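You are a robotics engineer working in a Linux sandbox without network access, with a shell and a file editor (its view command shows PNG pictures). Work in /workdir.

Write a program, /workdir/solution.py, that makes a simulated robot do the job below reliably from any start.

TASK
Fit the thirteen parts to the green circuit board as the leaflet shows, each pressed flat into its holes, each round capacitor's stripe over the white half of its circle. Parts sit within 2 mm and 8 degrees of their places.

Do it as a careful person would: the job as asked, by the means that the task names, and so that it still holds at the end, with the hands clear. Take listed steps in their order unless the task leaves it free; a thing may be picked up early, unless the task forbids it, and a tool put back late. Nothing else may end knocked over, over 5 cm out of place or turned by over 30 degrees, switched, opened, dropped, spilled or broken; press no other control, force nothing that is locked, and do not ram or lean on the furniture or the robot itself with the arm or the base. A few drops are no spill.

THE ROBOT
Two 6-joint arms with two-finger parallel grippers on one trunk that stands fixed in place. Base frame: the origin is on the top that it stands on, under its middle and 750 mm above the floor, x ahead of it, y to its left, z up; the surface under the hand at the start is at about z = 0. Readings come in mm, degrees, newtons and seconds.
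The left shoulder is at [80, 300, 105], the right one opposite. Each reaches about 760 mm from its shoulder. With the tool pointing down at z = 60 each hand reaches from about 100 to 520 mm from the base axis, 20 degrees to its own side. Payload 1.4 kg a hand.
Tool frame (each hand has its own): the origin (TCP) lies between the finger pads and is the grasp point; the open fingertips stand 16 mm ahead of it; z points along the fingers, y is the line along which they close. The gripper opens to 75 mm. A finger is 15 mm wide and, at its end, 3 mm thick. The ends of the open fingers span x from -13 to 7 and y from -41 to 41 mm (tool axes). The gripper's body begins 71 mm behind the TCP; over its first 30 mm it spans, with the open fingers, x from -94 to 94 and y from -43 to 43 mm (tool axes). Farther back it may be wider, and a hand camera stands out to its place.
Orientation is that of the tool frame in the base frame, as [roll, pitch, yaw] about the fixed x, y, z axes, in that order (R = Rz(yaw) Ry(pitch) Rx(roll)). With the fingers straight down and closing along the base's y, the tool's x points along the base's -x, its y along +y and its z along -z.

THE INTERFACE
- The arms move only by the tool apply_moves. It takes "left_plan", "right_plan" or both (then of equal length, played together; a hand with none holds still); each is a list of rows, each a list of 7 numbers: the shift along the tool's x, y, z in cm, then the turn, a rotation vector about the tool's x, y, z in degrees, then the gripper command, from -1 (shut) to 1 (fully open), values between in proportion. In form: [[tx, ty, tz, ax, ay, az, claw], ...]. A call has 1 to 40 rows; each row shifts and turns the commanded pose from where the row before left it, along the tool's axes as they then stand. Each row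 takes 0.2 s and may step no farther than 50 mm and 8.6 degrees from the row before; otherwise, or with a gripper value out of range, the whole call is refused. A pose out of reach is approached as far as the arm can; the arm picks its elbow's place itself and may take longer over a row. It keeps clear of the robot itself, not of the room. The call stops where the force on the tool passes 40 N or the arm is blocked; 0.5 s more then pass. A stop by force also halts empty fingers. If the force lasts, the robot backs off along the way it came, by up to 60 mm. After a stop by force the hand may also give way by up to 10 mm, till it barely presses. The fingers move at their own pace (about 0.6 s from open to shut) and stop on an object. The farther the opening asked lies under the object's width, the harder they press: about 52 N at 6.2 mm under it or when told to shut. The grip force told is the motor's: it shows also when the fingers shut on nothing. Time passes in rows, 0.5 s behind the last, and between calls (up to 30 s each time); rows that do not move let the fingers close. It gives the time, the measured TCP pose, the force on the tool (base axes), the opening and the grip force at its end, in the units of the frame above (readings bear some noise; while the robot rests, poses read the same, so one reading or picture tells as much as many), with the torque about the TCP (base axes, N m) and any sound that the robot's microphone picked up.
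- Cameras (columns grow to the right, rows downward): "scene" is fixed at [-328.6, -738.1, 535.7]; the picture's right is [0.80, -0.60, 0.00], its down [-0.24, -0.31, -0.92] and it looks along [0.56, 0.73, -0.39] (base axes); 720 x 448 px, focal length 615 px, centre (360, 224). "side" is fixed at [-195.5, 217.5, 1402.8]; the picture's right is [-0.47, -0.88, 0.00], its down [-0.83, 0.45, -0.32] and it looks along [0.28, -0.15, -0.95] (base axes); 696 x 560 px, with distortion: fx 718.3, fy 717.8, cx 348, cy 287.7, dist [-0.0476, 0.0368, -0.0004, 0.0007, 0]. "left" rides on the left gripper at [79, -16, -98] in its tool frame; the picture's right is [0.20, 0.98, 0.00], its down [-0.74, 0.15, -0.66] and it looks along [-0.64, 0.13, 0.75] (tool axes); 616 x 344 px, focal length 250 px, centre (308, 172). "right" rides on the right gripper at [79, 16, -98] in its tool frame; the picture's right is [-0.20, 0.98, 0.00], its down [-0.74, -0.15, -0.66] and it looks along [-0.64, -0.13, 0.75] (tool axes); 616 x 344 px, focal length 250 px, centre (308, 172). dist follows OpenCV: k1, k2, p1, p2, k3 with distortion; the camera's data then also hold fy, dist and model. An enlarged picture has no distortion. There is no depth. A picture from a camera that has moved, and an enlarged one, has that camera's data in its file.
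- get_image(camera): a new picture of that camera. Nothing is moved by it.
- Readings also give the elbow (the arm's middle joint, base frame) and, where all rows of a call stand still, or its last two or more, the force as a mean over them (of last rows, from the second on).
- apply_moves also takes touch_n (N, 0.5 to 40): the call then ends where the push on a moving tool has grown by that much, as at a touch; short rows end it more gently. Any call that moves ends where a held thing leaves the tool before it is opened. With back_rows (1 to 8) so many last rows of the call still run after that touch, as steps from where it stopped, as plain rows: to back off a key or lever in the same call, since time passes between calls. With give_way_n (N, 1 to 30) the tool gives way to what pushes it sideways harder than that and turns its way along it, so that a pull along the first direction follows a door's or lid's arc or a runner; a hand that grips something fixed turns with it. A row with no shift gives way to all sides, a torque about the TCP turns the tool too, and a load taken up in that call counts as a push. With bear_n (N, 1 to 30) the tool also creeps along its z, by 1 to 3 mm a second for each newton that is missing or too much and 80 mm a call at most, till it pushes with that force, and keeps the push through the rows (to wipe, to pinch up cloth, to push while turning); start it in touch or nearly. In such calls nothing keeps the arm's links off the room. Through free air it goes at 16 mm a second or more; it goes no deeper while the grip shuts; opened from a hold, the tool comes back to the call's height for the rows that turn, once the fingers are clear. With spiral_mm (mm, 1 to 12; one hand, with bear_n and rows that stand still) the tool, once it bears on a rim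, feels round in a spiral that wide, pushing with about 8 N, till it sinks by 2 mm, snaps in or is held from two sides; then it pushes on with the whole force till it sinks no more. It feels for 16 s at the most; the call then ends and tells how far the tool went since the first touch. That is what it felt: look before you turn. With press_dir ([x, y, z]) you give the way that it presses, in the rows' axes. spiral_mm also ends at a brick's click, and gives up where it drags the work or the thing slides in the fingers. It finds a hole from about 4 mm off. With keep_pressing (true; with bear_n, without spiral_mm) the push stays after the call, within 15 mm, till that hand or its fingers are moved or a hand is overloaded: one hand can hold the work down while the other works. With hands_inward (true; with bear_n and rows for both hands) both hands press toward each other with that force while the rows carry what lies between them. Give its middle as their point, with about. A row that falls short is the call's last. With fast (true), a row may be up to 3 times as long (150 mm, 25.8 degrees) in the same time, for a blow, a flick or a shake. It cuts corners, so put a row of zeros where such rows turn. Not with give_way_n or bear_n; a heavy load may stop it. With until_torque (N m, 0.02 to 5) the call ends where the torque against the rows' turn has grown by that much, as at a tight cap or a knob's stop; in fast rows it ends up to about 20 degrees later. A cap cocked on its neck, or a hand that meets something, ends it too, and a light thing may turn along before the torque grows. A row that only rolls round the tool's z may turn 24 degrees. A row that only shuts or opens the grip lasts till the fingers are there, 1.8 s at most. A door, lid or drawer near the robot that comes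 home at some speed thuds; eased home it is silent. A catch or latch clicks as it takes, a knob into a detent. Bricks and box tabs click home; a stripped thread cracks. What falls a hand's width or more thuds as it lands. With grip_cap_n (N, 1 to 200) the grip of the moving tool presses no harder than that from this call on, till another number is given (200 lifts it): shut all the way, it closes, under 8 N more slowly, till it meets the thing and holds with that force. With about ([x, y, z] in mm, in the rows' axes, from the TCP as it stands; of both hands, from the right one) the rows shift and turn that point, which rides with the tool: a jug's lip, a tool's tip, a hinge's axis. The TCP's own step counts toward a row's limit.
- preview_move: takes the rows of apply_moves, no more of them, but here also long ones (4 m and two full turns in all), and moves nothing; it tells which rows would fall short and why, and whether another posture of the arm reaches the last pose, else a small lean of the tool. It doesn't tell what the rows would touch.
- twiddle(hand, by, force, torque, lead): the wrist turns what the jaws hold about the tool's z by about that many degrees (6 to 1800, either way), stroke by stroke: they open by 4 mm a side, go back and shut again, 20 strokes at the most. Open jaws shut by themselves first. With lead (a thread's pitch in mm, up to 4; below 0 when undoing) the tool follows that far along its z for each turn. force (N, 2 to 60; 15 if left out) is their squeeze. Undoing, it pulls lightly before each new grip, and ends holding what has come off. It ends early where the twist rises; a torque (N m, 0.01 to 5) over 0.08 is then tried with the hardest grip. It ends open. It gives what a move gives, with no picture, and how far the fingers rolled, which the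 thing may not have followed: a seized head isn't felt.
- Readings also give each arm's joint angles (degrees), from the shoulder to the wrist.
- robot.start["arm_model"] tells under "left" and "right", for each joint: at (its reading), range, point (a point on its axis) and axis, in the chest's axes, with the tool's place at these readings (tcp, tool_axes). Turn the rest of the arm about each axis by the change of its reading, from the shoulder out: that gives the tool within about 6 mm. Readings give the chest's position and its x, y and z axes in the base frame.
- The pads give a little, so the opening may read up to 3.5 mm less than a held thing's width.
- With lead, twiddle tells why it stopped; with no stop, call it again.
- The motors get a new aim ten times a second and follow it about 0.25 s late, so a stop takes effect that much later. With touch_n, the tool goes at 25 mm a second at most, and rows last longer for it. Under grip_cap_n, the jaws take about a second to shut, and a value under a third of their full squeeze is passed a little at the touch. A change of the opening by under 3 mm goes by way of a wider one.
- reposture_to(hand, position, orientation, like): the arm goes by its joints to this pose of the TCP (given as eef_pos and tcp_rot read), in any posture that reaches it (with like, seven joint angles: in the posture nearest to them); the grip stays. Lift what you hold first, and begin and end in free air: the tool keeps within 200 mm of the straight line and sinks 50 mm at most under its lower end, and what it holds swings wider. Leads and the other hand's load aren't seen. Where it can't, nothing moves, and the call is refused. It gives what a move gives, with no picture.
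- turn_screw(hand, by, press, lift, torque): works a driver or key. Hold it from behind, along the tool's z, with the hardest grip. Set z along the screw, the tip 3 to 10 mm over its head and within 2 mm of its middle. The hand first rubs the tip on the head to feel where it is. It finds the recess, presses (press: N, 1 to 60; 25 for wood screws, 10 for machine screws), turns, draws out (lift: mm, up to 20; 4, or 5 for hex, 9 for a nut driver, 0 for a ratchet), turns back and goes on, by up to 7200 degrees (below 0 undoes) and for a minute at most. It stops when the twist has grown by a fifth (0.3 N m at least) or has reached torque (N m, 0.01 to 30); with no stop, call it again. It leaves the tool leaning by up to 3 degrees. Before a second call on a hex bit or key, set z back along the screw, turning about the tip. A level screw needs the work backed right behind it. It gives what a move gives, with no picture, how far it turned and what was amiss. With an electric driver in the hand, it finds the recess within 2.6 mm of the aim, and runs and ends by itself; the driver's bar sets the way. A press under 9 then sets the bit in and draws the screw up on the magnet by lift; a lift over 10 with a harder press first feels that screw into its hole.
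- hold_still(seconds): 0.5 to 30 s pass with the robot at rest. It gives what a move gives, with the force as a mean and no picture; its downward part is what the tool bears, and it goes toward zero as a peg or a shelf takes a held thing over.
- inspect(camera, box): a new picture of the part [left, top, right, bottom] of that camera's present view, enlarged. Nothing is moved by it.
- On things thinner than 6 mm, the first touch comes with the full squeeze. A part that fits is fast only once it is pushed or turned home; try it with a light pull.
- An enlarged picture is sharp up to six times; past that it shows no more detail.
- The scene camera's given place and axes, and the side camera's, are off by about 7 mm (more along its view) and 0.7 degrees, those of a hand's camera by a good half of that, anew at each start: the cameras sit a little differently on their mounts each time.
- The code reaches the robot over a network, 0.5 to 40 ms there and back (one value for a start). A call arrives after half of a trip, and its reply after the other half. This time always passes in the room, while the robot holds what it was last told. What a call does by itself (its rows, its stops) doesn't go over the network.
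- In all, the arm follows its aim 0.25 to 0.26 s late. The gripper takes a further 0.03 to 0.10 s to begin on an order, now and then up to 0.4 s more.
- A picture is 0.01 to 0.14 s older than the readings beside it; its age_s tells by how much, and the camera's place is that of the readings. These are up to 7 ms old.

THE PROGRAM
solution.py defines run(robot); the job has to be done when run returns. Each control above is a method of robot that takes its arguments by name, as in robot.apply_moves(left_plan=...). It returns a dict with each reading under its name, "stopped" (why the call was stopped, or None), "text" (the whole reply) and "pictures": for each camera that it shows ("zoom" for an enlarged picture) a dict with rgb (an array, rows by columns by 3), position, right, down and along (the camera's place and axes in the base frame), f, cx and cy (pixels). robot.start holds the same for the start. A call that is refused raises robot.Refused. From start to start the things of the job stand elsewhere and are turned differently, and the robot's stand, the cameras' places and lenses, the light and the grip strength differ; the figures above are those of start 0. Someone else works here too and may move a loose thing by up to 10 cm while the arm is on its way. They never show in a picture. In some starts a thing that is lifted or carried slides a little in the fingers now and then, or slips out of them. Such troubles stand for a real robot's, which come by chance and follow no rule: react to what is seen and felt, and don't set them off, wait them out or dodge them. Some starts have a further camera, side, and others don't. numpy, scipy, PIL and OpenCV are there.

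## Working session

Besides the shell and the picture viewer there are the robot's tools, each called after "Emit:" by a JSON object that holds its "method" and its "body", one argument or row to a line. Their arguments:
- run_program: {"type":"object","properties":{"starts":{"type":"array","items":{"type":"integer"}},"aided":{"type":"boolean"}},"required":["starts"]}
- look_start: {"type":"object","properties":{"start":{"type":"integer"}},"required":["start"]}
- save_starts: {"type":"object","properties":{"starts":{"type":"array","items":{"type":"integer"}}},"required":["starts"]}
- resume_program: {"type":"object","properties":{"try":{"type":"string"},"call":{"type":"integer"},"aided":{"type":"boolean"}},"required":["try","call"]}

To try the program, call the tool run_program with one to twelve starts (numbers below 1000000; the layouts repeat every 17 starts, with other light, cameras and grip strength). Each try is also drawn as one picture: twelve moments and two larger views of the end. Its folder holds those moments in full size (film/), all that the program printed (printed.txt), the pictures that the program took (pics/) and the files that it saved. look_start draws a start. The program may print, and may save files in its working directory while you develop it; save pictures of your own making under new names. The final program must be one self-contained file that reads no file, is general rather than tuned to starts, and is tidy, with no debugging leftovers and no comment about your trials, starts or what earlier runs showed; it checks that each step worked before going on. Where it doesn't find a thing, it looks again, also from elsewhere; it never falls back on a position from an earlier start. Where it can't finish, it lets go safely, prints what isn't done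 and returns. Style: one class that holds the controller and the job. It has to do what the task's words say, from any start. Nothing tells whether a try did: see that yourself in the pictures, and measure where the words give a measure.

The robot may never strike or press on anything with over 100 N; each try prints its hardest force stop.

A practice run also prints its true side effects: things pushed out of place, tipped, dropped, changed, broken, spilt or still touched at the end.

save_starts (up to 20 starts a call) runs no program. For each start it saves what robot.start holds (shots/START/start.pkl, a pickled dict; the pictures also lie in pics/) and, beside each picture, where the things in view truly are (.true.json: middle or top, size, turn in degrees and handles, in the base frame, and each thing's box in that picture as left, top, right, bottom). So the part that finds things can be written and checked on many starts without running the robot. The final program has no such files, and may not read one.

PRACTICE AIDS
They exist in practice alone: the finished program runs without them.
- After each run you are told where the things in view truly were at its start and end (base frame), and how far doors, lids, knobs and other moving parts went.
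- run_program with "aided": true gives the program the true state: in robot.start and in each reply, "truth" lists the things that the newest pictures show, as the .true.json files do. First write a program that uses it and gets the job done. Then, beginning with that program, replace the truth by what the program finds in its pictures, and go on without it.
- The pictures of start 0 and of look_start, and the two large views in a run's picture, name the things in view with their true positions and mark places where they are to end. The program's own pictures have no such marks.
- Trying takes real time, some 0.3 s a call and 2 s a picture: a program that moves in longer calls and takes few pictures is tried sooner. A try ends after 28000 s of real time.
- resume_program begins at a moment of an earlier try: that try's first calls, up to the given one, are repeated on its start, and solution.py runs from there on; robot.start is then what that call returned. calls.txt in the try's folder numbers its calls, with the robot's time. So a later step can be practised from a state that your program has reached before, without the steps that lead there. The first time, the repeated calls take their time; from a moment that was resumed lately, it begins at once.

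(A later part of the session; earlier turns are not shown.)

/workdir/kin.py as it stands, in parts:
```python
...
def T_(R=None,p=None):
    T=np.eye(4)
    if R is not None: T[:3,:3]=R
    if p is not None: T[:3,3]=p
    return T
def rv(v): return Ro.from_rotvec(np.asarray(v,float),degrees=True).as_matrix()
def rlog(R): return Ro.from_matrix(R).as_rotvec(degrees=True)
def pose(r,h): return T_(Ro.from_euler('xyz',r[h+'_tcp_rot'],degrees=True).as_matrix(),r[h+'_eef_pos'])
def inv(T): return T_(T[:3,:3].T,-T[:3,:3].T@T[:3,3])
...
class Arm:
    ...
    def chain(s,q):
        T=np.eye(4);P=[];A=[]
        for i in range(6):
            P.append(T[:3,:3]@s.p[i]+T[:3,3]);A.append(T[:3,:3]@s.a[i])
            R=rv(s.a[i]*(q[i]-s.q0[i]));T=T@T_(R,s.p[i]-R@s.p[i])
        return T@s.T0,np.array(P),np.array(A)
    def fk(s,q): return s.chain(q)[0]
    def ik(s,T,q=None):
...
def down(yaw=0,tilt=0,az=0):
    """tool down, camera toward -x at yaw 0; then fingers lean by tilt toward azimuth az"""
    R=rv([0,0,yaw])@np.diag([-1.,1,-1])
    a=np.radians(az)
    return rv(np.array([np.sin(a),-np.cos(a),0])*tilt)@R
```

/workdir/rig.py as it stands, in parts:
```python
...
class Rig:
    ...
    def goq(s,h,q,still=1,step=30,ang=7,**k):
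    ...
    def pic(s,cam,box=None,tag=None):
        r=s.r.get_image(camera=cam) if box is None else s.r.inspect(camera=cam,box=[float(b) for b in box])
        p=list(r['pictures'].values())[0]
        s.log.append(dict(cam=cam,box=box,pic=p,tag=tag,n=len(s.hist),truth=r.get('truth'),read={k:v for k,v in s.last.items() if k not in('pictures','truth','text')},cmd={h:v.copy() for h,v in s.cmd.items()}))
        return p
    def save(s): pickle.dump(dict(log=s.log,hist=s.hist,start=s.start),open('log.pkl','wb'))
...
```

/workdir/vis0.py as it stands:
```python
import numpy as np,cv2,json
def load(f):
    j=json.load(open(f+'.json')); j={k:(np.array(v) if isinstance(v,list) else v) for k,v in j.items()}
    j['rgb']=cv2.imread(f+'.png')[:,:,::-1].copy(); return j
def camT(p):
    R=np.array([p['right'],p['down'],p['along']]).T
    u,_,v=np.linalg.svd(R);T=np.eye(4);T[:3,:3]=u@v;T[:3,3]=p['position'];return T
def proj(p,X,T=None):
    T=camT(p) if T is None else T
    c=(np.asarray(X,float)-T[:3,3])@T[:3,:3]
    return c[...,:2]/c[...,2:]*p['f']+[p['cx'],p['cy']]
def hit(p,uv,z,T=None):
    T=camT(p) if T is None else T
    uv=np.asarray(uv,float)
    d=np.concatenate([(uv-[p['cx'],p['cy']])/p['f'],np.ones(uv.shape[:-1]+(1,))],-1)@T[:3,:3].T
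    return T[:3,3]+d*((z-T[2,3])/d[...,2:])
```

View /workdir/tmp/a.png

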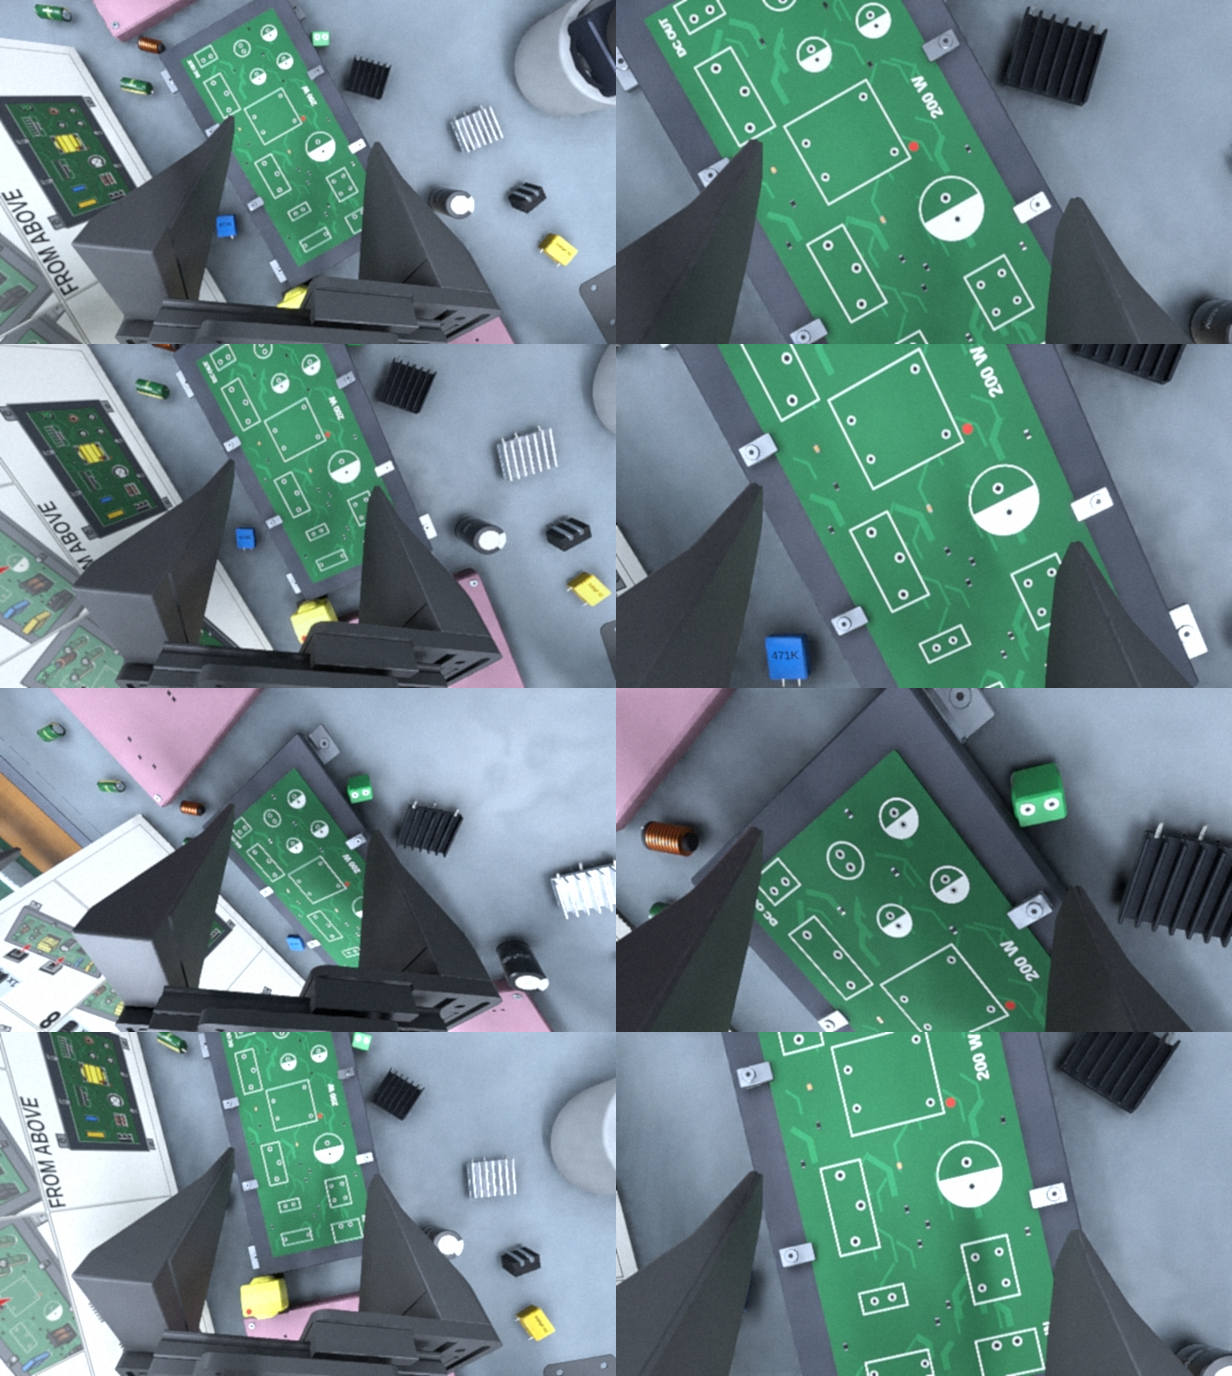

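View /workdir/tmp/b.png

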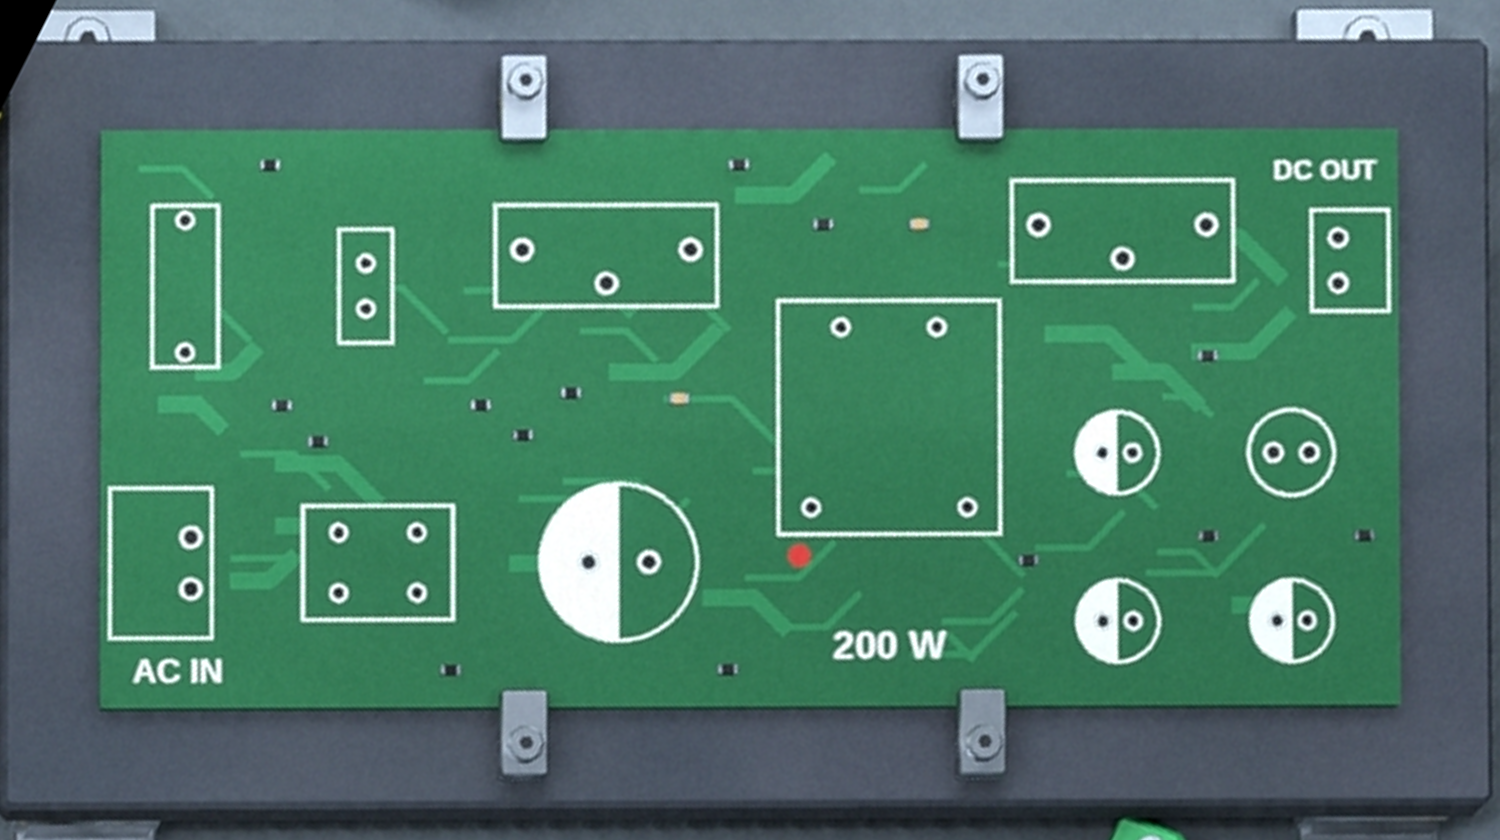

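```bash
cd /workdir; cat > brd0.py <<'EOF'
import numpy as np,cv2,pickle
from kin import *
from vis0 import camT
from scipy.optimize import least_squares
px=lambda *a:(np.array(a,float).reshape(-1,2)-[750,420])/[6,-6]
RECTS=[px(151,205,219,368),px(338,229,394,343),px(495,204,718,306),px(1011,180,1234,282),px(1311,209,1390,312),px(778,299,1001,535),px(109,488,213,639),px(302,505,455,620)]
CIRC=[(px(618.5,562)[0],13.1,1),(px(1117,452)[0],7,1),(px(1118,621)[0],7,1),(px(1292,620)[0],7,1),(px(1291,452)[0],7.2,0)]
HOLES=px(185,220,185,352,366,263,366,308.5,522,249,690,249,606,283,1038,224,1206,224,1122,258,1338,237,1338,283,841,327,936,327,811,507,967,507,190,537,190,589,339,532,417,532,339,593,417,593,588.5,562,648.5,562,1102,452,1132,452,1103,621,1133,621,1277,620,1307,620,1273,452,1309,452)
def template(S,holes=HOLES):
    K=4*S if S<5 else 2*S
    im=np.full((int(120*K),int(240*K)),70,np.uint8)
    P=lambda p:tuple(np.round(((np.array(p)+[120,60])*K-0.5)*16).astype(int).tolist())
    cv2.rectangle(im,P((-108,-48)),P((108,48)),50,-1,8,4)
    for r in RECTS:
        lo,hi=r.min(0),r.max(0)
        cv2.rectangle(im,P(lo-.35),P(hi+.35),240,-1,8,4);cv2.rectangle(im,P(lo+.35),P(hi-.35),50,-1,8,4)
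    for c,r,h in CIRC:
        cv2.circle(im,P(c),int((r+.35)*K*16),240,-1,8,4);cv2.circle(im,P(c),int((r-.35)*K*16),50,-1,8,4)
        if h: cv2.ellipse(im,P(c),(int(r*K*16),)*2,0,90,270,240,-1,8,4)
    for c in holes:
        cv2.circle(im,P(c),int(1.8*K*16),240,-1,8,4);cv2.circle(im,P(c),int(1.0*K*16),30,-1,8,4)
    return cv2.resize(im,(int(240*S),int(120*S)),interpolation=cv2.INTER_AREA).astype(np.float32)
def Kmat(p): return np.array([[p['f'],0,p['cx']-.5],[0,p['f'],p['cy']-.5],[0,0,1]])
def Hom(p,C,S,o=(-120,-60)):
    "C camera in board frame; maps template px to image px"
    E=inv(C);return Kmat(p)@E[:3][:,[0,1,3]]@np.array([[1/S,0,o[0]+.5/S],[0,1/S,o[1]+.5/S],[0,0,1]])
def rect(p,C,S,o=(-120,-60),size=(240,120),ch=0):
    im=p['rgb'][:,:,ch] if ch is not None else p['rgb']
    return cv2.warpPerspective(im.astype(np.float32),Hom(p,C,S,o),(int(size[0]*S),int(size[1]*S)),flags=cv2.INTER_LINEAR|cv2.WARP_INVERSE_MAP)
def pj(p,C,X):
    X=np.asarray(X,float)
    if X.shape[-1]==2:X=np.c_[X,np.zeros(len(X))]
    c=(X-C[:3,3])@C[:3,:3];return c[:,:2]/c[:,2:]*p['f']+[p['cx']-.5,p['cy']-.5]
TP={}
def match(p,C,S,pts,half,search,thr,blur=0.25):
    if S not in TP:TP[S]=cv2.GaussianBlur(template(S),(0,0),blur*S)
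    t=TP[S];r=rect(p,C,S);out=[];h=int(half*S);s=int(search*S)
    t=cv2.copyMakeBorder(t,h+s,h+s,h+s,h+s,cv2.BORDER_REPLICATE);r=cv2.copyMakeBorder(r,h+s,h+s,h+s,h+s,cv2.BORDER_CONSTANT)
    for k,c in enumerate(pts):
        i,j=np.round((c+[120,60])*S).astype(int)+h+s
        m=cv2.matchTemplate(r[j-h-s:j+h+s,i-h-s:i+h+s],t[j-h:j+h,i-h:i+h],cv2.TM_CCOEFF_NORMED)
        _,v,_,(x,y)=cv2.minMaxLoc(m)
        if v<thr or not(0<x<2*s and 0<y<2*s):continue
        dx=.5*(m[y,x-1]-m[y,x+1])/(m[y,x-1]-2*v+m[y,x+1]-1e-9);dy=.5*(m[y-1,x]-m[y+1,x])/(m[y-1,x]-2*v+m[y+1,x]-1e-9)
        out.append((k,pj(p,C,[c+np.array([x+dx-s,y+dy-s])/S])[0],v))
    return out
def mv(C,x): return C@T_(rv(x[3:]),x[:3])
def solve(obs,C,pw,fs):
    def f(x):
        D=mv(C,x);return np.concatenate([((pj(p,D,X)-U)/p['f']*250).ravel() for p,X,U in obs]+[x*pw])
    r=least_squares(f,np.zeros(6),loss='cauchy',f_scale=fs);return mv(C,r.x),r
CEN=np.array([r.mean(0) for r in RECTS]+[c[0] for c in CIRC])
def locate(ps,C):
    p=ps[0]
    if 1 not in TP:TP[1]=cv2.GaussianBlur(template(1),(0,0),.6)
    best=(-9,)
    t=cv2.GaussianBlur(TP[1],(0,0),1.2);t=t-cv2.GaussianBlur(t,(0,0),5)
    for sc in(-12,0,12):
      for a in np.arange(-9,10,3):
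        D=T_(rv([0,0,a]),[0,0,sc])@C
        r=rect(p,D,1,(-170,-110),(340,220),None);g=cv2.blur(((r[...,1]>1.35*r[...,0])&(r[...,1]>40)).astype(np.float32),(7,7))>.35
        r=r[...,0];r=np.clip(r-cv2.medianBlur(r.astype(np.uint8),9),0,60)*g
        m=cv2.matchTemplate(cv2.GaussianBlur(r.astype(np.float32),(0,0),1.2),t,cv2.TM_CCORR);_,v,_,(x,y)=cv2.minMaxLoc(m)
        if v>best[0]:best=(v,T_(None,[50-x,50-y,0])@D)
    C=best[1]
    for S,half,search,thr,pw,fs in((2,14,8,.45,.05,2),(2,12,4,.5,.02,1),(4,5,2,.6,.01,.5)):
        pts=CEN if half>10 else HOLES
        m=match(p,C,S,pts,half,search,thr)
        if len(m)<4:return None
        C,r=solve([(p,pts[[k[0] for k in m]],np.array([k[1] for k in m]))],C,pw,fs)
    for it in range(2):
        obs=[];ms=[]
        for p in ps:
            m=match(p,C,8,HOLES,2.4,1,.75 if p['f']>300 else .7);ms.append(m)
            if m:obs.append((p,HOLES[[k[0] for k in m]],np.array([k[1] for k in m])))
        if sum(map(len,ms))<10:return None
        C,r=solve(obs,C,.002,.2)
    return C,ms,np.median(np.abs(r.fun[:-6]))
if __name__=='__main__':
    out=[]
    for run,yb in(('005_start0',-70),('005_start1',30)):
        D=pickle.load(open(f'runs/{run}/log.pkl','rb'));L=D['log'];B=T_(rv([0,0,-90]),[282,yb,20])
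        for i in range(0,len(L),2):
            ps=[L[i]['pic'],L[i+1]['pic']]
            r=locate(ps,inv(B)@camT(ps[0]))
            if r is None: print(run,i,'fail');continue
            out.append(dict(run=run,h=L[i]['cam'],i=i,C=r[0],ms=r[1],res=r[2],ps=[{k:v for k,v in p.items() if k!='rgb'} for p in ps],read=L[i]['read'],hist=D['hist'][:L[i]['n']][-2:]))
    print(len(out),np.round([o['res'] for o in out],2),[len(o['ms'][1]) for o in out])
    pickle.dump(out,open('tmp/cal0.pkl','wb'))
EOF
time python3 brd0.py
```

```text
005_start1 118 fail
119 [0.04 0.04 0.04 0.07 0.05 0.04 0.05 0.06 0.04 0.05 0.06 0.04 0.04 0.07
 0.05 0.06 0.05 0.05 0.05 0.04 0.06 0.07 0.05 0.05 0.04 0.05 0.06 0.04
 0.05 0.04 0.04 0.07 0.06 0.05 0.06 0.05 0.06 0.06 0.06 0.07 0.05 0.06
 0.05 0.06 0.05 0.05 0.08 0.05 0.04 0.06 0.06 0.06 0.05 0.06 0.07 0.05
 0.04 0.07 0.07 0.04 0.05 0.05 0.06 0.06 0.06 0.06 0.05 0.06 0.06 0.06
 0.06 0.06 0.05 0.04 0.04 0.05 0.08 0.05 0.06 0.06 0.03 0.05 0.05 0.04
 0.04 0.04 0.05 0.05 0.05 0.05 0.04 0.04 0.04 0.05 0.04 0.04 0.07 0.07
 0.04 0.03 0.06 0.03 0.06 0.05 0.05 0.06 0.05 0.06 0.05 0.04 0.03 0.06
 0.03 0.05 0.04 0.05 0.04 0.03 0.07] [22, 16, 17, 19, 18, 21, 18, 24, 24, 16, 18, 16, 18, 19, 17, 23, 21, 21, 18, 23, 23, 18, 16, 21, 19, 26, 17, 19, 22, 18, 21, 12, 14, 28, 16, 18, 14, 12, 20, 24, 14, 18, 22, 20, 19, 16, 15, 16, 20, 23, 21, 21, 20, 20, 19, 23, 17, 15, 15, 20, 14, 16, 19, 13, 21, 16, 16, 24, 16, 21, 16, 15, 19, 17, 22, 19, 19, 17, 21, 17, 22, 20, 22, 16, 25, 18, 21, 20, 18, 13, 21, 14, 19, 16, 17, 17, 13, 19, 22, 10, 23, 14, 18, 16, 18, 18, 23, 17, 22, 15, 16, 21, 21, 19, 18, 19, 14, 15, 11]
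real	0m26.964s
user	0m28.123s
sys	0m1.803s
```

```bash
cd /workdir; cat > ba0.py <<'EOF'
from brd0 import *
np.set_printoptions(precision=2,suppress=True,linewidth=200)
O=pickle.load(open('tmp/cal0.pkl','rb'))
X=HOLES.copy()
for it in range(8):
    acc=[[] for _ in X]
    for o in O:
        obs=[(p,X[[k[0] for k in m]],np.array([k[1] for k in m])) for p,m in zip(o['ps'],o['ms']) if m]
        o['C'],r=solve(obs,o['C'],.002,.1);o['res']=np.median(np.abs(r.fun[:-6]))
        p=o['ps'][1];Hi=np.linalg.inv(Kmat(p)@inv(o['C'])[:3][:,[0,1,3]])
        for k,u,v in o['ms'][1]:
            w=Hi@[*u,1];acc[k].append(w[:2]/w[2])
    X=np.array([np.median(a,0) for a in acc])
print(np.c_[X,X-HOLES,[np.median(np.abs(a-x),0) for a,x in zip(acc,X)]].round(2))
print(np.mean([o['res'] for o in O]))
pickle.dump(O,open('tmp/cal1.pkl','wb'));np.save('tmp/holes.npy',X)
# mosaic
acc=[];L={r:pickle.load(open(f'runs/{r}/log.pkl','rb'))['log'] for r in ('005_start0',)}
for o in O:
    if o['run'] in L and o['C'][2,2]<-.7:
        p=L[o['run']][o['i']+1]['pic'];r=rect(p,o['C'],8,(-110,-50),(220,100),None);r[r.sum(2)==0]=np.nan
        r[r[...,1]<75]=np.nan
        acc.append(r.astype(np.float16))
m=np.nanmedian(np.array(acc[:30]),0);m=np.nan_to_num(m).astype(np.uint8);cv2.imwrite('tmp/mosaic.png',m[:,:,::-1])
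R=m[...,0].astype(float)
def ridge(axis,c,a,b):
    f=lambda v,o:int(round((v+o)*8))
    if axis==0: s=R[f(a,50):f(b,50),f(c-1.5,110):f(c+1.5,110)].mean(0);o=f(c-1.5,110)/8-110
    else: s=R[f(c-1.5,50):f(c+1.5,50),f(a,110):f(b,110)].mean(1);o=f(c-1.5,50)/8-50
    s=np.clip(s-np.percentile(s,20)-10,0,None);return o+((np.arange(len(s))+.5)*s).sum()/s.sum()/8
for r in RECTS:
    lo,hi=r.min(0),r.max(0);v=np.array([ridge(0,lo[0],lo[1]+1,hi[1]-1),ridge(0,hi[0],lo[1]+1,hi[1]-1),ridge(1,lo[1],lo[0]+1,hi[0]-1),ridge(1,hi[1],lo[0]+1,hi[0]-1)])
    print((v[[0,2]]+v[[1,3]])/2,v[[1,3]]-v[[0,2]])
EOF
python3 ba0.py 2>/dev/null
```

```text
[[-94.26  33.3   -0.09  -0.03   0.01   0.01]
 [-94.22  11.32  -0.05  -0.01   0.01   0.01]
 [-64.15  26.16  -0.15  -0.01   0.01   0.01]
 [-64.14  18.55  -0.14  -0.03   0.01   0.01]
 [-38.09  28.43  -0.09  -0.07   0.01   0.01]
 [-10.01  28.49  -0.01  -0.01   0.01   0.01]
 [-24.03  22.84  -0.03   0.01   0.01   0.02]
 [ 48.07  32.63   0.07  -0.04   0.01   0.01]
 [ 76.14  32.69   0.14   0.02   0.01   0.01]
 [ 62.12  27.04   0.12   0.04   0.01   0.01]
 [ 98.15  30.54   0.15   0.04   0.01   0.01]
 [ 98.18  22.93   0.18   0.1    0.01   0.01]
 [ 15.07  15.53  -0.1    0.03   0.01   0.01]
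 [ 31.11  15.56   0.11   0.06   0.01   0.01]
 [ 10.15 -14.55  -0.02  -0.05   0.01   0.01]
 [ 36.21 -14.48   0.04   0.02   0.01   0.01]
 [-93.15 -19.54   0.19  -0.04   0.01   0.01]
 [-93.13 -28.12   0.2    0.04   0.01   0.01]
 [-68.57 -18.75  -0.07  -0.09   0.01   0.01]
 [-55.53 -18.72  -0.03  -0.06   0.01   0.01]
 [-68.55 -28.79  -0.05   0.04   0.01   0.01]
 [-55.5  -28.76  -0.     0.07   0.01   0.01]
 [-26.93 -23.68  -0.01  -0.01   0.01   0.01]
 [-16.9  -23.64   0.02   0.03   0.01   0.01]
 [ 58.7   -5.41   0.03  -0.08   0.01   0.01]
 [ 63.75  -5.4    0.09  -0.06   0.02   0.01]
 [ 58.77 -33.46  -0.06   0.04   0.01   0.02]
 [ 63.84 -33.45   0.01   0.05   0.02   0.01]
 [ 87.83 -33.38   0.    -0.04   0.01   0.01]
 [ 92.88 -33.36   0.05  -0.03   0.02   0.01]
 [ 87.26  -5.34   0.09  -0.     0.01   0.01]
 [ 93.27  -5.32   0.1    0.01   0.01   0.01]]
0.02064033791666536
[-94.24  22.29] [10.96 26.74]
[-64.14  22.36] [ 8.89 18.92]
[-24.08  27.46] [37.01 16.91]
[62.12 31.65] [37.01 16.91]
[100.14  26.74] [12.81 16.9 ]
[23.13  0.51] [36.96 38.99]
[-98.14 -23.86] [16.93 24.97]
[-62.02 -23.76] [24.97 18.95]
```

```bash
cd /workdir; cat > kfit.py <<'EOF'
from brd0 import *
from rig import mount
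np.set_printoptions(precision=2,suppress=True,linewidth=200)
SL=[((-94,22),[(0,11),(0,-11)]),((-64,22),[(0,3.8),(0,-3.8)]),((-24,27),[(-14,1),(14,1),(0,-4.6)]),((62,31),[(-14,1),(14,1),(0,-4.6)]),((100,26),[(-2,3.8),(-2,-3.8)]),((23,0),[(-8,15),(8,15),(-13,-15),(13,-15)]),((-98,-24),[(5,4.3),(5,-4.3)]),((-62,-24),[(-6.5,5),(6.5,5),(-6.5,-5),(6.5,-5)]),((-22,-24),[(-5,0),(5,0)]),((61,-6),[(-2.5,0),(2.5,0)]),((61,-34),[(-2.5,0),(2.5,0)]),((90,-34),[(-2.5,0),(2.5,0)]),((90,-6),[(-3,0),(3,0)])]
X=np.array([np.add(c,p) for c,ps in SL for p in ps],float)
if __name__=='__main__':
    X0=np.load('tmp/holes.npy');M,_=cv2.estimateAffinePartial2D(X0,X);print(M*1000);print((X0@M[:,:2].T+M[:,2]-X).T)
    O=pickle.load(open('tmp/cal1.pkl','rb'))
    for o in O:
        obs=[(p,X[[k[0] for k in m]],np.array([k[1] for k in m])) for p,m in zip(o['ps'],o['ms']) if m]
        o['C'],r=solve(obs,o['C'],.0002,.1);o['res']=np.median(np.abs(r.fun[:-6]))
    print(np.mean([o['res'] for o in O]))
    pickle.dump(O,open('tmp/cal2.pkl','wb'))
    for h in('left','right'):
        Ms=np.array([inv(pose(o['read'],h))@camT(o['ps'][0]) for o in O if o['h']==h]);print(Ms.mean(0).round(4)*100,Ms.std(0)[:3,3])
    s=pickle.load(open('shots/0/start.pkl','rb'))
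    for h in('left','right'):
        A=Arm(s,h);E=np.array([np.r_[(D:=inv(A.fk(np.array(o['read'][h+'_joint angles'])[J]))@pose(o['read'],h))[:3,3],rlog(D[:3,:3])] for o in O if o['h']==h]);print(E.mean(0),E.std(0))
EOF
python3 kfit.py
cat > kfit2.py <<'EOF'
from kfit import *
O=pickle.load(open('tmp/cal2.pkl','rb'));s=pickle.load(open('shots/0/start.pkl','rb'))
def prep(run):
    D=[]
    for o in O:
        if o['run']!=run:continue
        h=o['h'];A=Arm(s,h);Tc=camT(o['ps'][0]);q=np.array(o['read'][h+'_joint angles'])[J]
        F,P,Ax=A.chain(q)
        # gravity torque: masses at upper arm mid, forearm mid, wrist, gripper
        ms=[(1,1.2,(P[1]+P[2])/2),(2,.9,(P[2]+P[3])/2),(3,.45,(P[3]+P[4])/2),(4,.4,P[5]),(5,.6,F[:3,:3]@[-40,0,-85]+F[:3,3])]
        tau=np.array([sum(m*9.81e-3*np.cross(c-P[j],[0,0,-1])@Ax[j] for k,m,c in ms if k>=j) for j in range(6)])
        D.append(dict(h=h,A=A,q=q,Tc=Tc,C=o['C'],tau=tau,dq=q-o['hist'][-1]['qc'],F=F))
    return D
def fit(D,yb,feats,show=True):
    n=len(feats)
    def pred(x,d):
        k=6+(6+6*n)*(d['h']=='right');w=x[k+6:k+6+6*n].reshape(n,6)
        e=sum(w[i]*f(d) for i,f in enumerate(feats))
        return mv(d['A'].fk(d['q']+e)@inv(d['F'])@d['Tc'],x[k:k+6])
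    B0=T_(rv([0,0,-90]),[282,yb,20])
    def res(x):
        B=mv(B0,x[:6]*[1,1,1,0,0,1]);out=[]
        for d in D:
            E=inv(pred(x,d))@B@d['C'];E=T_(None,[0,0,-170])@E@T_(None,[0,0,170]);out.append(np.r_[E[:3,3],rlog(E[:3,:3])*3])
        return np.array(out)
    r=least_squares(lambda x:np.r_[res(x).ravel(),x*.05],np.zeros(6+2*(6+6*n)),loss='soft_l1')
    e=res(r.x);e[:,3:]/=3
    print('rms',np.sqrt((e**2).mean(0)),'board',mv(B0,r.x[:6])[:3,3],r.x[5])
    if show:print(r.x[6:].reshape(-1,6))
    return r.x,e
if __name__=='__main__':
  for run,yb in(('005_start0',-70),('005_start1',30)):
    D=prep(run)
    fit(D,yb,[lambda d:1])
    fit(D,yb,[lambda d:1,lambda d:d['tau']],False)
    fit(D,yb,[lambda d:1,lambda d:d['tau'],lambda d:np.tanh(d['tau']/.02),lambda d:np.tanh(d['dq']/.3),lambda d:(d['q']-[0,20,90,60,90,0])/100])
EOF
time python3 kfit2.py
```

```text
[[ 997.69    2.45  -55.69]
 [  -2.45  997.69 -456.26]]
[[-0.01 -0.03  0.    0.    0.01  0.02  0.03 -0.01 -0.01 -0.02 -0.06 -0.05  0.01  0.02  0.03  0.04 -0.04 -0.04 -0.01 -0.   -0.01 -0.    0.02  0.03 -0.01  0.04 -0.    0.05 -0.01  0.03 -0.01 -0.01]
 [-0.    0.07 -0.    0.01  0.   -0.01 -0.01 -0.02 -0.03 -0.03 -0.03 -0.02 -0.   -0.01 -0.    0.01 -0.02  0.01  0.    0.   -0.02 -0.01 -0.01  0.    0.    0.    0.02  0.02  0.03  0.03  0.01  0.01]]
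0.02118671963990735
[[   20.28   -73.87   -64.28  7852.26]
 [   97.92    15.28    13.32 -1584.32]
 [   -0.02   -65.64    75.44 -9734.63]
 [    0.       0.       0.     100.  ]] [0.68 0.77 0.53]
[[  -20.31   -73.84   -64.3   7894.66]
 [   97.91   -15.32   -13.34  1621.56]
 [    0.     -65.67    75.42 -9839.77]
 [    0.       0.       0.     100.  ]] [0.53 0.41 0.4 ]
[-0.09 -0.05  0.03  0.    0.    0.01] [0.23 0.25 0.23 0.05 0.04 0.05]
[ 0.02  0.01  0.19  0.   -0.   -0.  ] [0.24 0.19 0.17 0.04 0.05 0.05]
rms [0.67 0.94 0.53 0.19 0.18 0.18] board [279.76 -66.69  20.41] 0.7991596137999121
[[ 3.31  2.91  3.31 -0.59 -0.5   0.45]
 [-0.56  0.36  0.09 -0.13  0.98  0.39]
 [ 0.14  4.36  1.64  0.02  0.14 -0.49]
 [ 0.91 -0.11  0.52 -2.7   0.86  1.07]]
rms [0.54 0.94 0.46 0.14 0.14 0.17] board [280.84 -66.35  19.88] 0.8585381094779314
rms [0.31 0.43 0.33 0.11 0.08 0.07] board [281.64 -66.79  21.13] 0.8180061202530092
[[ 3.02  2.9   3.32 -0.39 -0.53  0.54]
 [-0.71  0.14 -1.12 -0.01  0.62  0.61]
 [-0.    0.03  0.36  0.63  1.76  0.29]
 [ 0.    0.14 -1.12  0.07  0.55  0.46]
 [ 0.23  0.04  0.01  0.05  0.09  0.1 ]
 [-0.11  0.22  0.34  0.73  1.86 -0.16]
 [ 2.43  4.27  1.76  0.22 -0.47  0.2 ]
 [ 0.8  -0.28 -0.73 -2.31  1.05  0.05]
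 [ 0.    0.11  0.3   0.38 -0.42 -0.15]
 [-0.   -0.28 -0.73  0.09  0.16  0.16]
 [ 0.2   0.08  0.06  0.08  0.04  0.08]
 [-0.25 -0.34  0.17  0.38  0.1  -0.08]]
rms [0.59 0.83 0.59 0.14 0.16 0.18] board [284.16  34.22  19.34] 1.2732062225742884
[[-0.32 -4.79  1.51 -0.53  0.5  -0.18]
 [-1.14 -0.14  0.95 -1.7   1.27  1.88]
 [-1.92 -1.15 -1.95 -0.52  1.64 -2.12]
 [ 1.65  0.5  -0.58 -3.28  1.59  0.74]]
rms [0.49 0.81 0.48 0.11 0.13 0.18] board [284.55  33.93  18.13] 1.2488160398799817
rms [0.27 0.33 0.33 0.1  0.07 0.08] board [285.44  33.35  20.34] 1.2003676115338944
[[-3.73 -4.27  1.03 -0.28  1.42 -1.33]
 [-1.06 -0.28 -0.38 -1.44  1.44  0.53]
 [ 0.    0.1   0.24  0.16 -2.48  0.66]
 [-0.   -0.28 -0.38  0.12  0.25  0.23]
 [ 0.2   0.04  0.02  0.06  0.02  0.07]
 [ 0.08 -1.15 -0.42 -0.21 -2.   -0.08]
 [-0.39 -1.18 -2.83 -0.34  1.15 -1.65]
 [ 1.42  0.65 -1.04 -3.19  1.51 -0.07]
 [ 0.   -0.1   0.26  0.54  2.01 -0.39]
 [-0.    0.65 -1.04  0.03 -0.02 -0.01]
 [ 0.22  0.06  0.05  0.06  0.05  0.06]
 [ 0.05  1.76  0.32  0.53  1.31 -0.02]]
real	0m44.455s
user	0m53.689s
sys	0m0.048s
```

```bash
cd /workdir; cat > solution.py <<'EOF'
import sys; sys.path.insert(0,'/workdir')
from rig import *
def run(robot):
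    c=Rig(robot);h='left';A=c.arm[h]
    c.goq(h,A.ik(T_(down(),[300,300,140])),quiet=True)
    q=A.ik(T_(down(-60),[275,0,70]),c.qc[h]);c.goq(h,q,still=0,quiet=True)
    box=[308-140,172-140,308+140,172+16]
    c.pic(h,tag='full')
    for i in range(4):c.pic(h,box,tag='t')
    for i in range(3):
        c.last=robot.hold_still(seconds=1.0);c.pic(h,box,tag='t')
    for j in range(6):
        st=.25 if j<3 else .4
        for d in [1]*9+[-1]*14+[1]*5:
            q=c.qc[h].copy();q[j]+=d*st;c.goq(h,q,still=1,quiet=True);c.pic(h,box,tag=j)
    c.save()
EOF
```

```text
(no output)
```

Emit:
{"method": "run_program", "body": {
  "starts": [0],
  "aided": true
}}

```text
start 0: the program ran to its end; ended at 176 s after 349 calls; force stops 0; side effects: none; picture: runs/006_start0/film.png
truly, at the start (base frame, mm): black mains inlet middle [102.0, 91.0, 8.0], turned -80.0 degrees; yellow film capacitor middle [99.0, 155.0, 5.0], turned -158.0 degrees; blue varistor middle [369.0, -25.0, 4.0], turned -114.0 degrees; mains choke middle [331.0, 337.0, 14.0], turned -103.0 degrees; large black capacitor middle [173.0, 55.0, 18.0], turned -27.0 degrees; silver heat sink middle [112.0, 9.0, 7.0], turned 173.0 degrees; yellow transformer middle [338.0, 73.0, 21.0], turned 179.0 degrees; black heat sink middle [177.0, -85.0, 7.0], turned 135.0 degrees; green terminal block middle [201.0, -139.0, 8.0], turned 62.0 degrees; copper rod coil middle [345.0, -215.0, 7.0], turned -133.0 degrees; small green capacitor middle [374.0, -186.0, 6.0], turned -131.0 degrees; small green capacitor middle [412.0, -289.0, 6.0], turned 53.0 degrees; small green capacitor middle [421.0, -360.0, 6.0], turned 65.0 degrees; small spares box middle [445.0, 299.0, 51.0], turned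 -91.0 degrees; small spares box middle [448.0, 235.0, 51.0], turned -90.0 degrees; small spares box middle [451.0, 363.0, 51.0], turned -92.0 degrees
truly, at the end (base frame, mm): black mains inlet middle [102.0, 91.0, 8.0], turned -80.0 degrees; yellow film capacitor middle [99.0, 155.0, 5.0], turned -158.0 degrees; blue varistor middle [369.0, -25.0, 4.0], turned -114.0 degrees; mains choke middle [331.0, 337.0, 14.0], turned -103.0 degrees; large black capacitor middle [173.0, 55.0, 18.0], turned -27.0 degrees; silver heat sink middle [112.0, 9.0, 7.0], turned 173.0 degrees; yellow transformer middle [338.0, 73.0, 21.0], turned 179.0 degrees; black heat sink middle [177.0, -85.0, 7.0], turned 135.0 degrees; green terminal block middle [201.0, -139.0, 8.0], turned 62.0 degrees; copper rod coil middle [345.0, -215.0, 7.0], turned -133.0 degrees; small green capacitor middle [374.0, -186.0, 6.0], turned -131.0 degrees; small green capacitor middle [412.0, -289.0, 6.0], turned 53.0 degrees; small green capacitor middle [421.0, -360.0, 6.0], turned 65.0 degrees; leaflet middle [504.0, -39.0, 133.0], turned -89.0 degrees; yellow-label wall adapter middle [346.0, -554.0, 13.0], turned -94.0 degrees; small spares box middle [448.0, 235.0, 51.0], turned -90.0 degrees
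```

```bash
cd /workdir; python3 -c "import matplotlib; print(matplotlib.__version__)"; python3 -c "import numba"; which gcc cc; cat > hyst.py <<'EOF'
from kfit import *
import brd0
D=pickle.load(open('runs/006_start0/log.pkl','rb'));L=D['log'];h='left';A=Arm(D['start'],h)
Mn=T_(Ro.from_matrix([[.2030,-.7386,-.6429],[.9792,.1531,.1333],[0,-.6565,.7543]]).as_matrix(),[79,-16,-98])
B=T_(rv([0,0,-90+.82]),[281,-66.7,20])
C=locate([L[0]['pic'],L[1]['pic']],inv(B)@camT(L[0]['pic']))[0];out=[];prev=camT(L[0]['pic'])
for l in L[1:]:
    p=l['pic'];Tc=camT(p);C=C@inv(prev)@Tc;prev=Tc
    for half,se in((4,3),(2.4,1)):
        m=match(p,C,8,HOLES,half,se,.7);C,r=solve([(p,X[[k[0] for k in m]],np.array([k[1] for k in m]))],C,.0002,.2)
    qc=D['hist'][l['n']-1]['qc'];qr=np.array(l['read'][h+'_joint angles'])[J]
    def ik(T):
        q=qr.copy()
        for it in range(4):
            F,P,Ax=A.chain(q);e=np.r_[T[:3,3]-F[:3,3],np.radians(rlog(T[:3,:3]@F[:3,:3].T))]
            q+=np.degrees(np.linalg.solve(np.vstack([np.cross(Ax,F[:3,3]-P).T,Ax.T]),e))
        return q
    out.append((l['tag'],qc,qr,ik(Tc@inv(Mn)),ik(B@C@inv(mv(Mn,np.array([3,2.9,3.3,-.4,-.5,.5])))),len(m)))
pickle.dump(out,open('tmp/hyst.pkl','wb'))
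for o in out[:7]:print(o[2]-o[1],o[3]-o[1],o[4]-o[1])
np.set_printoptions(linewidth=250)
for j in range(6):
    R=[o for o in out if o[0]==j];c0=R[-1][1][j]
    print('joint',j);print(np.array([[o[1][j]-c0,o[3][j]-c0,o[4][j]-o[3][j]] for o in R]).T)
EOF
python3 hyst.py
```

```text
[ 0.03 -1.42  1.78  0.44 -0.7   0.93] [ 0.1  -1.63  2.27  0.13 -0.74  0.83] [-0.46 -0.92  1.71  0.33  0.18  1.46]
[ 0.03 -1.42  1.78  0.44 -0.7   0.93] [ 0.11 -1.63  2.25  0.12 -0.73  0.78] [-0.44 -0.95  1.75  0.29  0.23  1.43]
[ 0.03 -1.42  1.78  0.44 -0.7   0.93] [ 0.12 -1.6   2.22  0.1  -0.74  0.74] [-0.46 -0.9   1.64  0.36  0.2   1.32]
[ 0.03 -1.42  1.78  0.44 -0.7   0.93] [ 0.12 -1.59  2.2   0.11 -0.74  0.71] [-0.45 -0.93  1.69  0.31  0.22  1.31]
[ 0.13 -1.32  1.68  0.44 -0.7   0.73] [ 0.12 -1.58  2.17  0.1  -0.72  0.65] [-0.46 -0.91  1.65  0.31  0.24  1.24]
[ 0.13 -1.32  1.58  0.44 -0.7   0.73] [ 0.12 -1.57  2.14  0.09 -0.71  0.64] [-0.46 -0.88  1.57  0.35  0.24  1.24]
[ 0.13 -1.32  1.58  0.44 -0.7   0.63] [ 0.12 -1.57  2.12  0.08 -0.71  0.65] [-0.46 -0.86  1.54  0.34  0.26  1.24]
joint 0
[[ 0.25  0.5   0.75  1.    1.25  1.5   1.75  2.    2.25  2.    1.75  1.5   1.25  1.    0.75  0.5   0.25  0.   -0.25 -0.5  -0.75 -1.   -1.25 -1.   -0.75 -0.5  -0.25  0.  ]
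 [ 0.21  0.3   0.41  0.63  1.03  1.16  1.42  1.58  1.93  1.9   1.8   1.63  1.56  1.45  1.18  0.95  0.67  0.31  0.17  0.05 -0.33 -0.54 -0.84 -0.81 -0.68 -0.55 -0.48 -0.4 ]
 [-0.68 -0.77 -0.83 -0.81 -0.82 -0.81 -0.83 -0.79 -0.79 -0.76 -0.67 -0.48 -0.42 -0.46 -0.43 -0.41 -0.44 -0.45 -0.46 -0.46 -0.47 -0.45 -0.44 -0.46 -0.6  -0.74 -0.8  -0.82]]
joint 1
[[ 0.25  0.5   0.75  1.    1.25  1.5   1.75  2.    2.25  2.    1.75  1.5   1.25  1.    0.75  0.5   0.25  0.   -0.25 -0.5  -0.75 -1.   -1.25 -1.   -0.75 -0.5  -0.25  0.  ]
 [-1.05 -0.86 -0.65 -0.64 -0.49  0.22  0.24  0.27  0.91  0.89  0.91  0.88  0.89  0.85  0.84  0.8   0.8   0.79  0.77  0.78  0.56  0.56  0.34  0.34  0.32  0.34  0.33  0.35]
 [ 0.7   0.69  0.71  0.69  0.67  0.71  0.71  0.68  0.65  0.69  0.67  0.75  0.74  0.76  0.75  0.8   0.79  0.82  0.82  0.77  0.89  0.84  0.86  0.82  0.83  0.81  0.83  0.8 ]]
joint 2
[[ 0.25  0.5   0.75  1.    1.25  1.5   1.75  2.    2.25  2.    1.75  1.5   1.25  1.    0.75  0.5   0.25  0.   -0.25 -0.5  -0.75 -1.   -1.25 -1.   -0.75 -0.5  -0.25  0.  ]
 [ 0.73  0.85  0.83  1.37  1.38  1.51  1.76  1.78  2.29  2.26  2.27  2.25  2.26  2.22  2.22  2.17  1.99  1.91  1.89  1.15  0.63  0.56  0.37  0.44  0.45  0.41  0.48  0.47]
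 [-0.56 -0.56 -0.52 -0.62 -0.65 -0.65 -0.49 -0.49 -0.65 -0.59 -0.6  -0.56 -0.56 -0.54 -0.55 -0.54 -0.6  -0.55 -0.5  -0.6  -0.57 -0.58 -0.53 -0.65 -0.49 -0.47 -0.52 -0.51]]
joint 3
[[ 0.4   0.8   1.2   1.6   2.    2.4   2.8   3.2   3.6   3.2   2.8   2.4   2.    1.6   1.2   0.8   0.4   0.   -0.4  -0.8  -1.2  -1.6  -2.   -1.6  -1.2  -0.8  -0.4   0.  ]
 [-0.18  0.02  0.2   0.59  0.9   1.17  1.53  1.61  2.38  2.35  2.22  2.25  2.16  1.86  1.86  1.56  0.72  0.3   0.16 -0.04 -0.4  -1.16 -1.26 -1.28 -1.29 -1.2  -1.14 -0.84]
 [ 0.26  0.05 -0.06 -0.01 -0.05  0.02 -0.06 -0.02 -0.16 -0.08  0.03  0.    0.09  0.15  0.11  0.22  0.25  0.21  0.23  0.23  0.24  0.35  0.33  0.23  0.23  0.12  0.07  0.01]]
joint 4
[[ 0.4   0.8   1.2   1.6   2.    2.4   2.8   3.2   3.6   3.2   2.8   2.4   2.    1.6   1.2   0.8   0.4   0.   -0.4  -0.8  -1.2  -1.6  -2.   -1.6  -1.2  -0.8  -0.4   0.  ]
 [-0.34 -0.09  0.27  0.57  0.91  1.7   1.93  2.25  2.52  2.58  2.55  2.46  2.36  2.36  1.93  1.53  1.14  0.71  0.28 -0.11 -0.49 -0.88 -1.29 -1.3  -1.2  -1.09 -1.09 -0.87]
 [ 0.93  0.94  0.9   0.91  0.93  0.9   0.89  0.9   0.88  0.87  0.88  0.99  1.1   1.1   1.15  1.15  1.15  1.16  1.16  1.16  1.16  1.2   1.16  1.16  1.08  0.97  0.96  0.89]]
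joint 5
[[ 0.4   0.8   1.2   1.6   2.    2.4   2.8   3.2   3.6   3.2   2.8   2.4   2.    1.6   1.2   0.8   0.4   0.   -0.4  -0.8  -1.2  -1.6  -2.   -1.6  -1.2  -0.8  -0.4   0.  ]
 [ 0.34  0.39  0.39  0.6   0.96  1.67  1.73  2.41  2.67  2.66  2.61  2.56  2.56  2.35  2.26  1.58  1.36  0.65  0.55 -0.09 -0.33 -0.68 -1.43 -1.42 -1.38 -1.32 -1.1  -0.85]
 [ 0.5   0.44  0.44  0.43  0.42  0.39  0.39  0.41  0.41  0.43  0.48  0.53  0.53  0.55  0.56  0.58  0.57  0.54  0.57  0.59  0.64  0.57  0.56  0.53  0.49  0.43  0.44  0.44]]Traceback (most recent call last):
  File "<string>", line 1, in <module>
    import matplotlib; print(matplotlib.__version__)
    ^^^^^^^^^^^^^^^^^
ModuleNotFoundError: No module named 'matplotlib'
Traceback (most recent call last):
  File "<string>", line 1, in <module>
    import numba
ModuleNotFoundError: No module named 'numba'
which: no gcc in (/usr/local/sbin:/usr/local/bin:/usr/sbin:/usr/bin:/sbin:/bin)
which: no cc in (/usr/local/sbin:/usr/local/bin:/usr/sbin:/usr/bin:/sbin:/bin)
```

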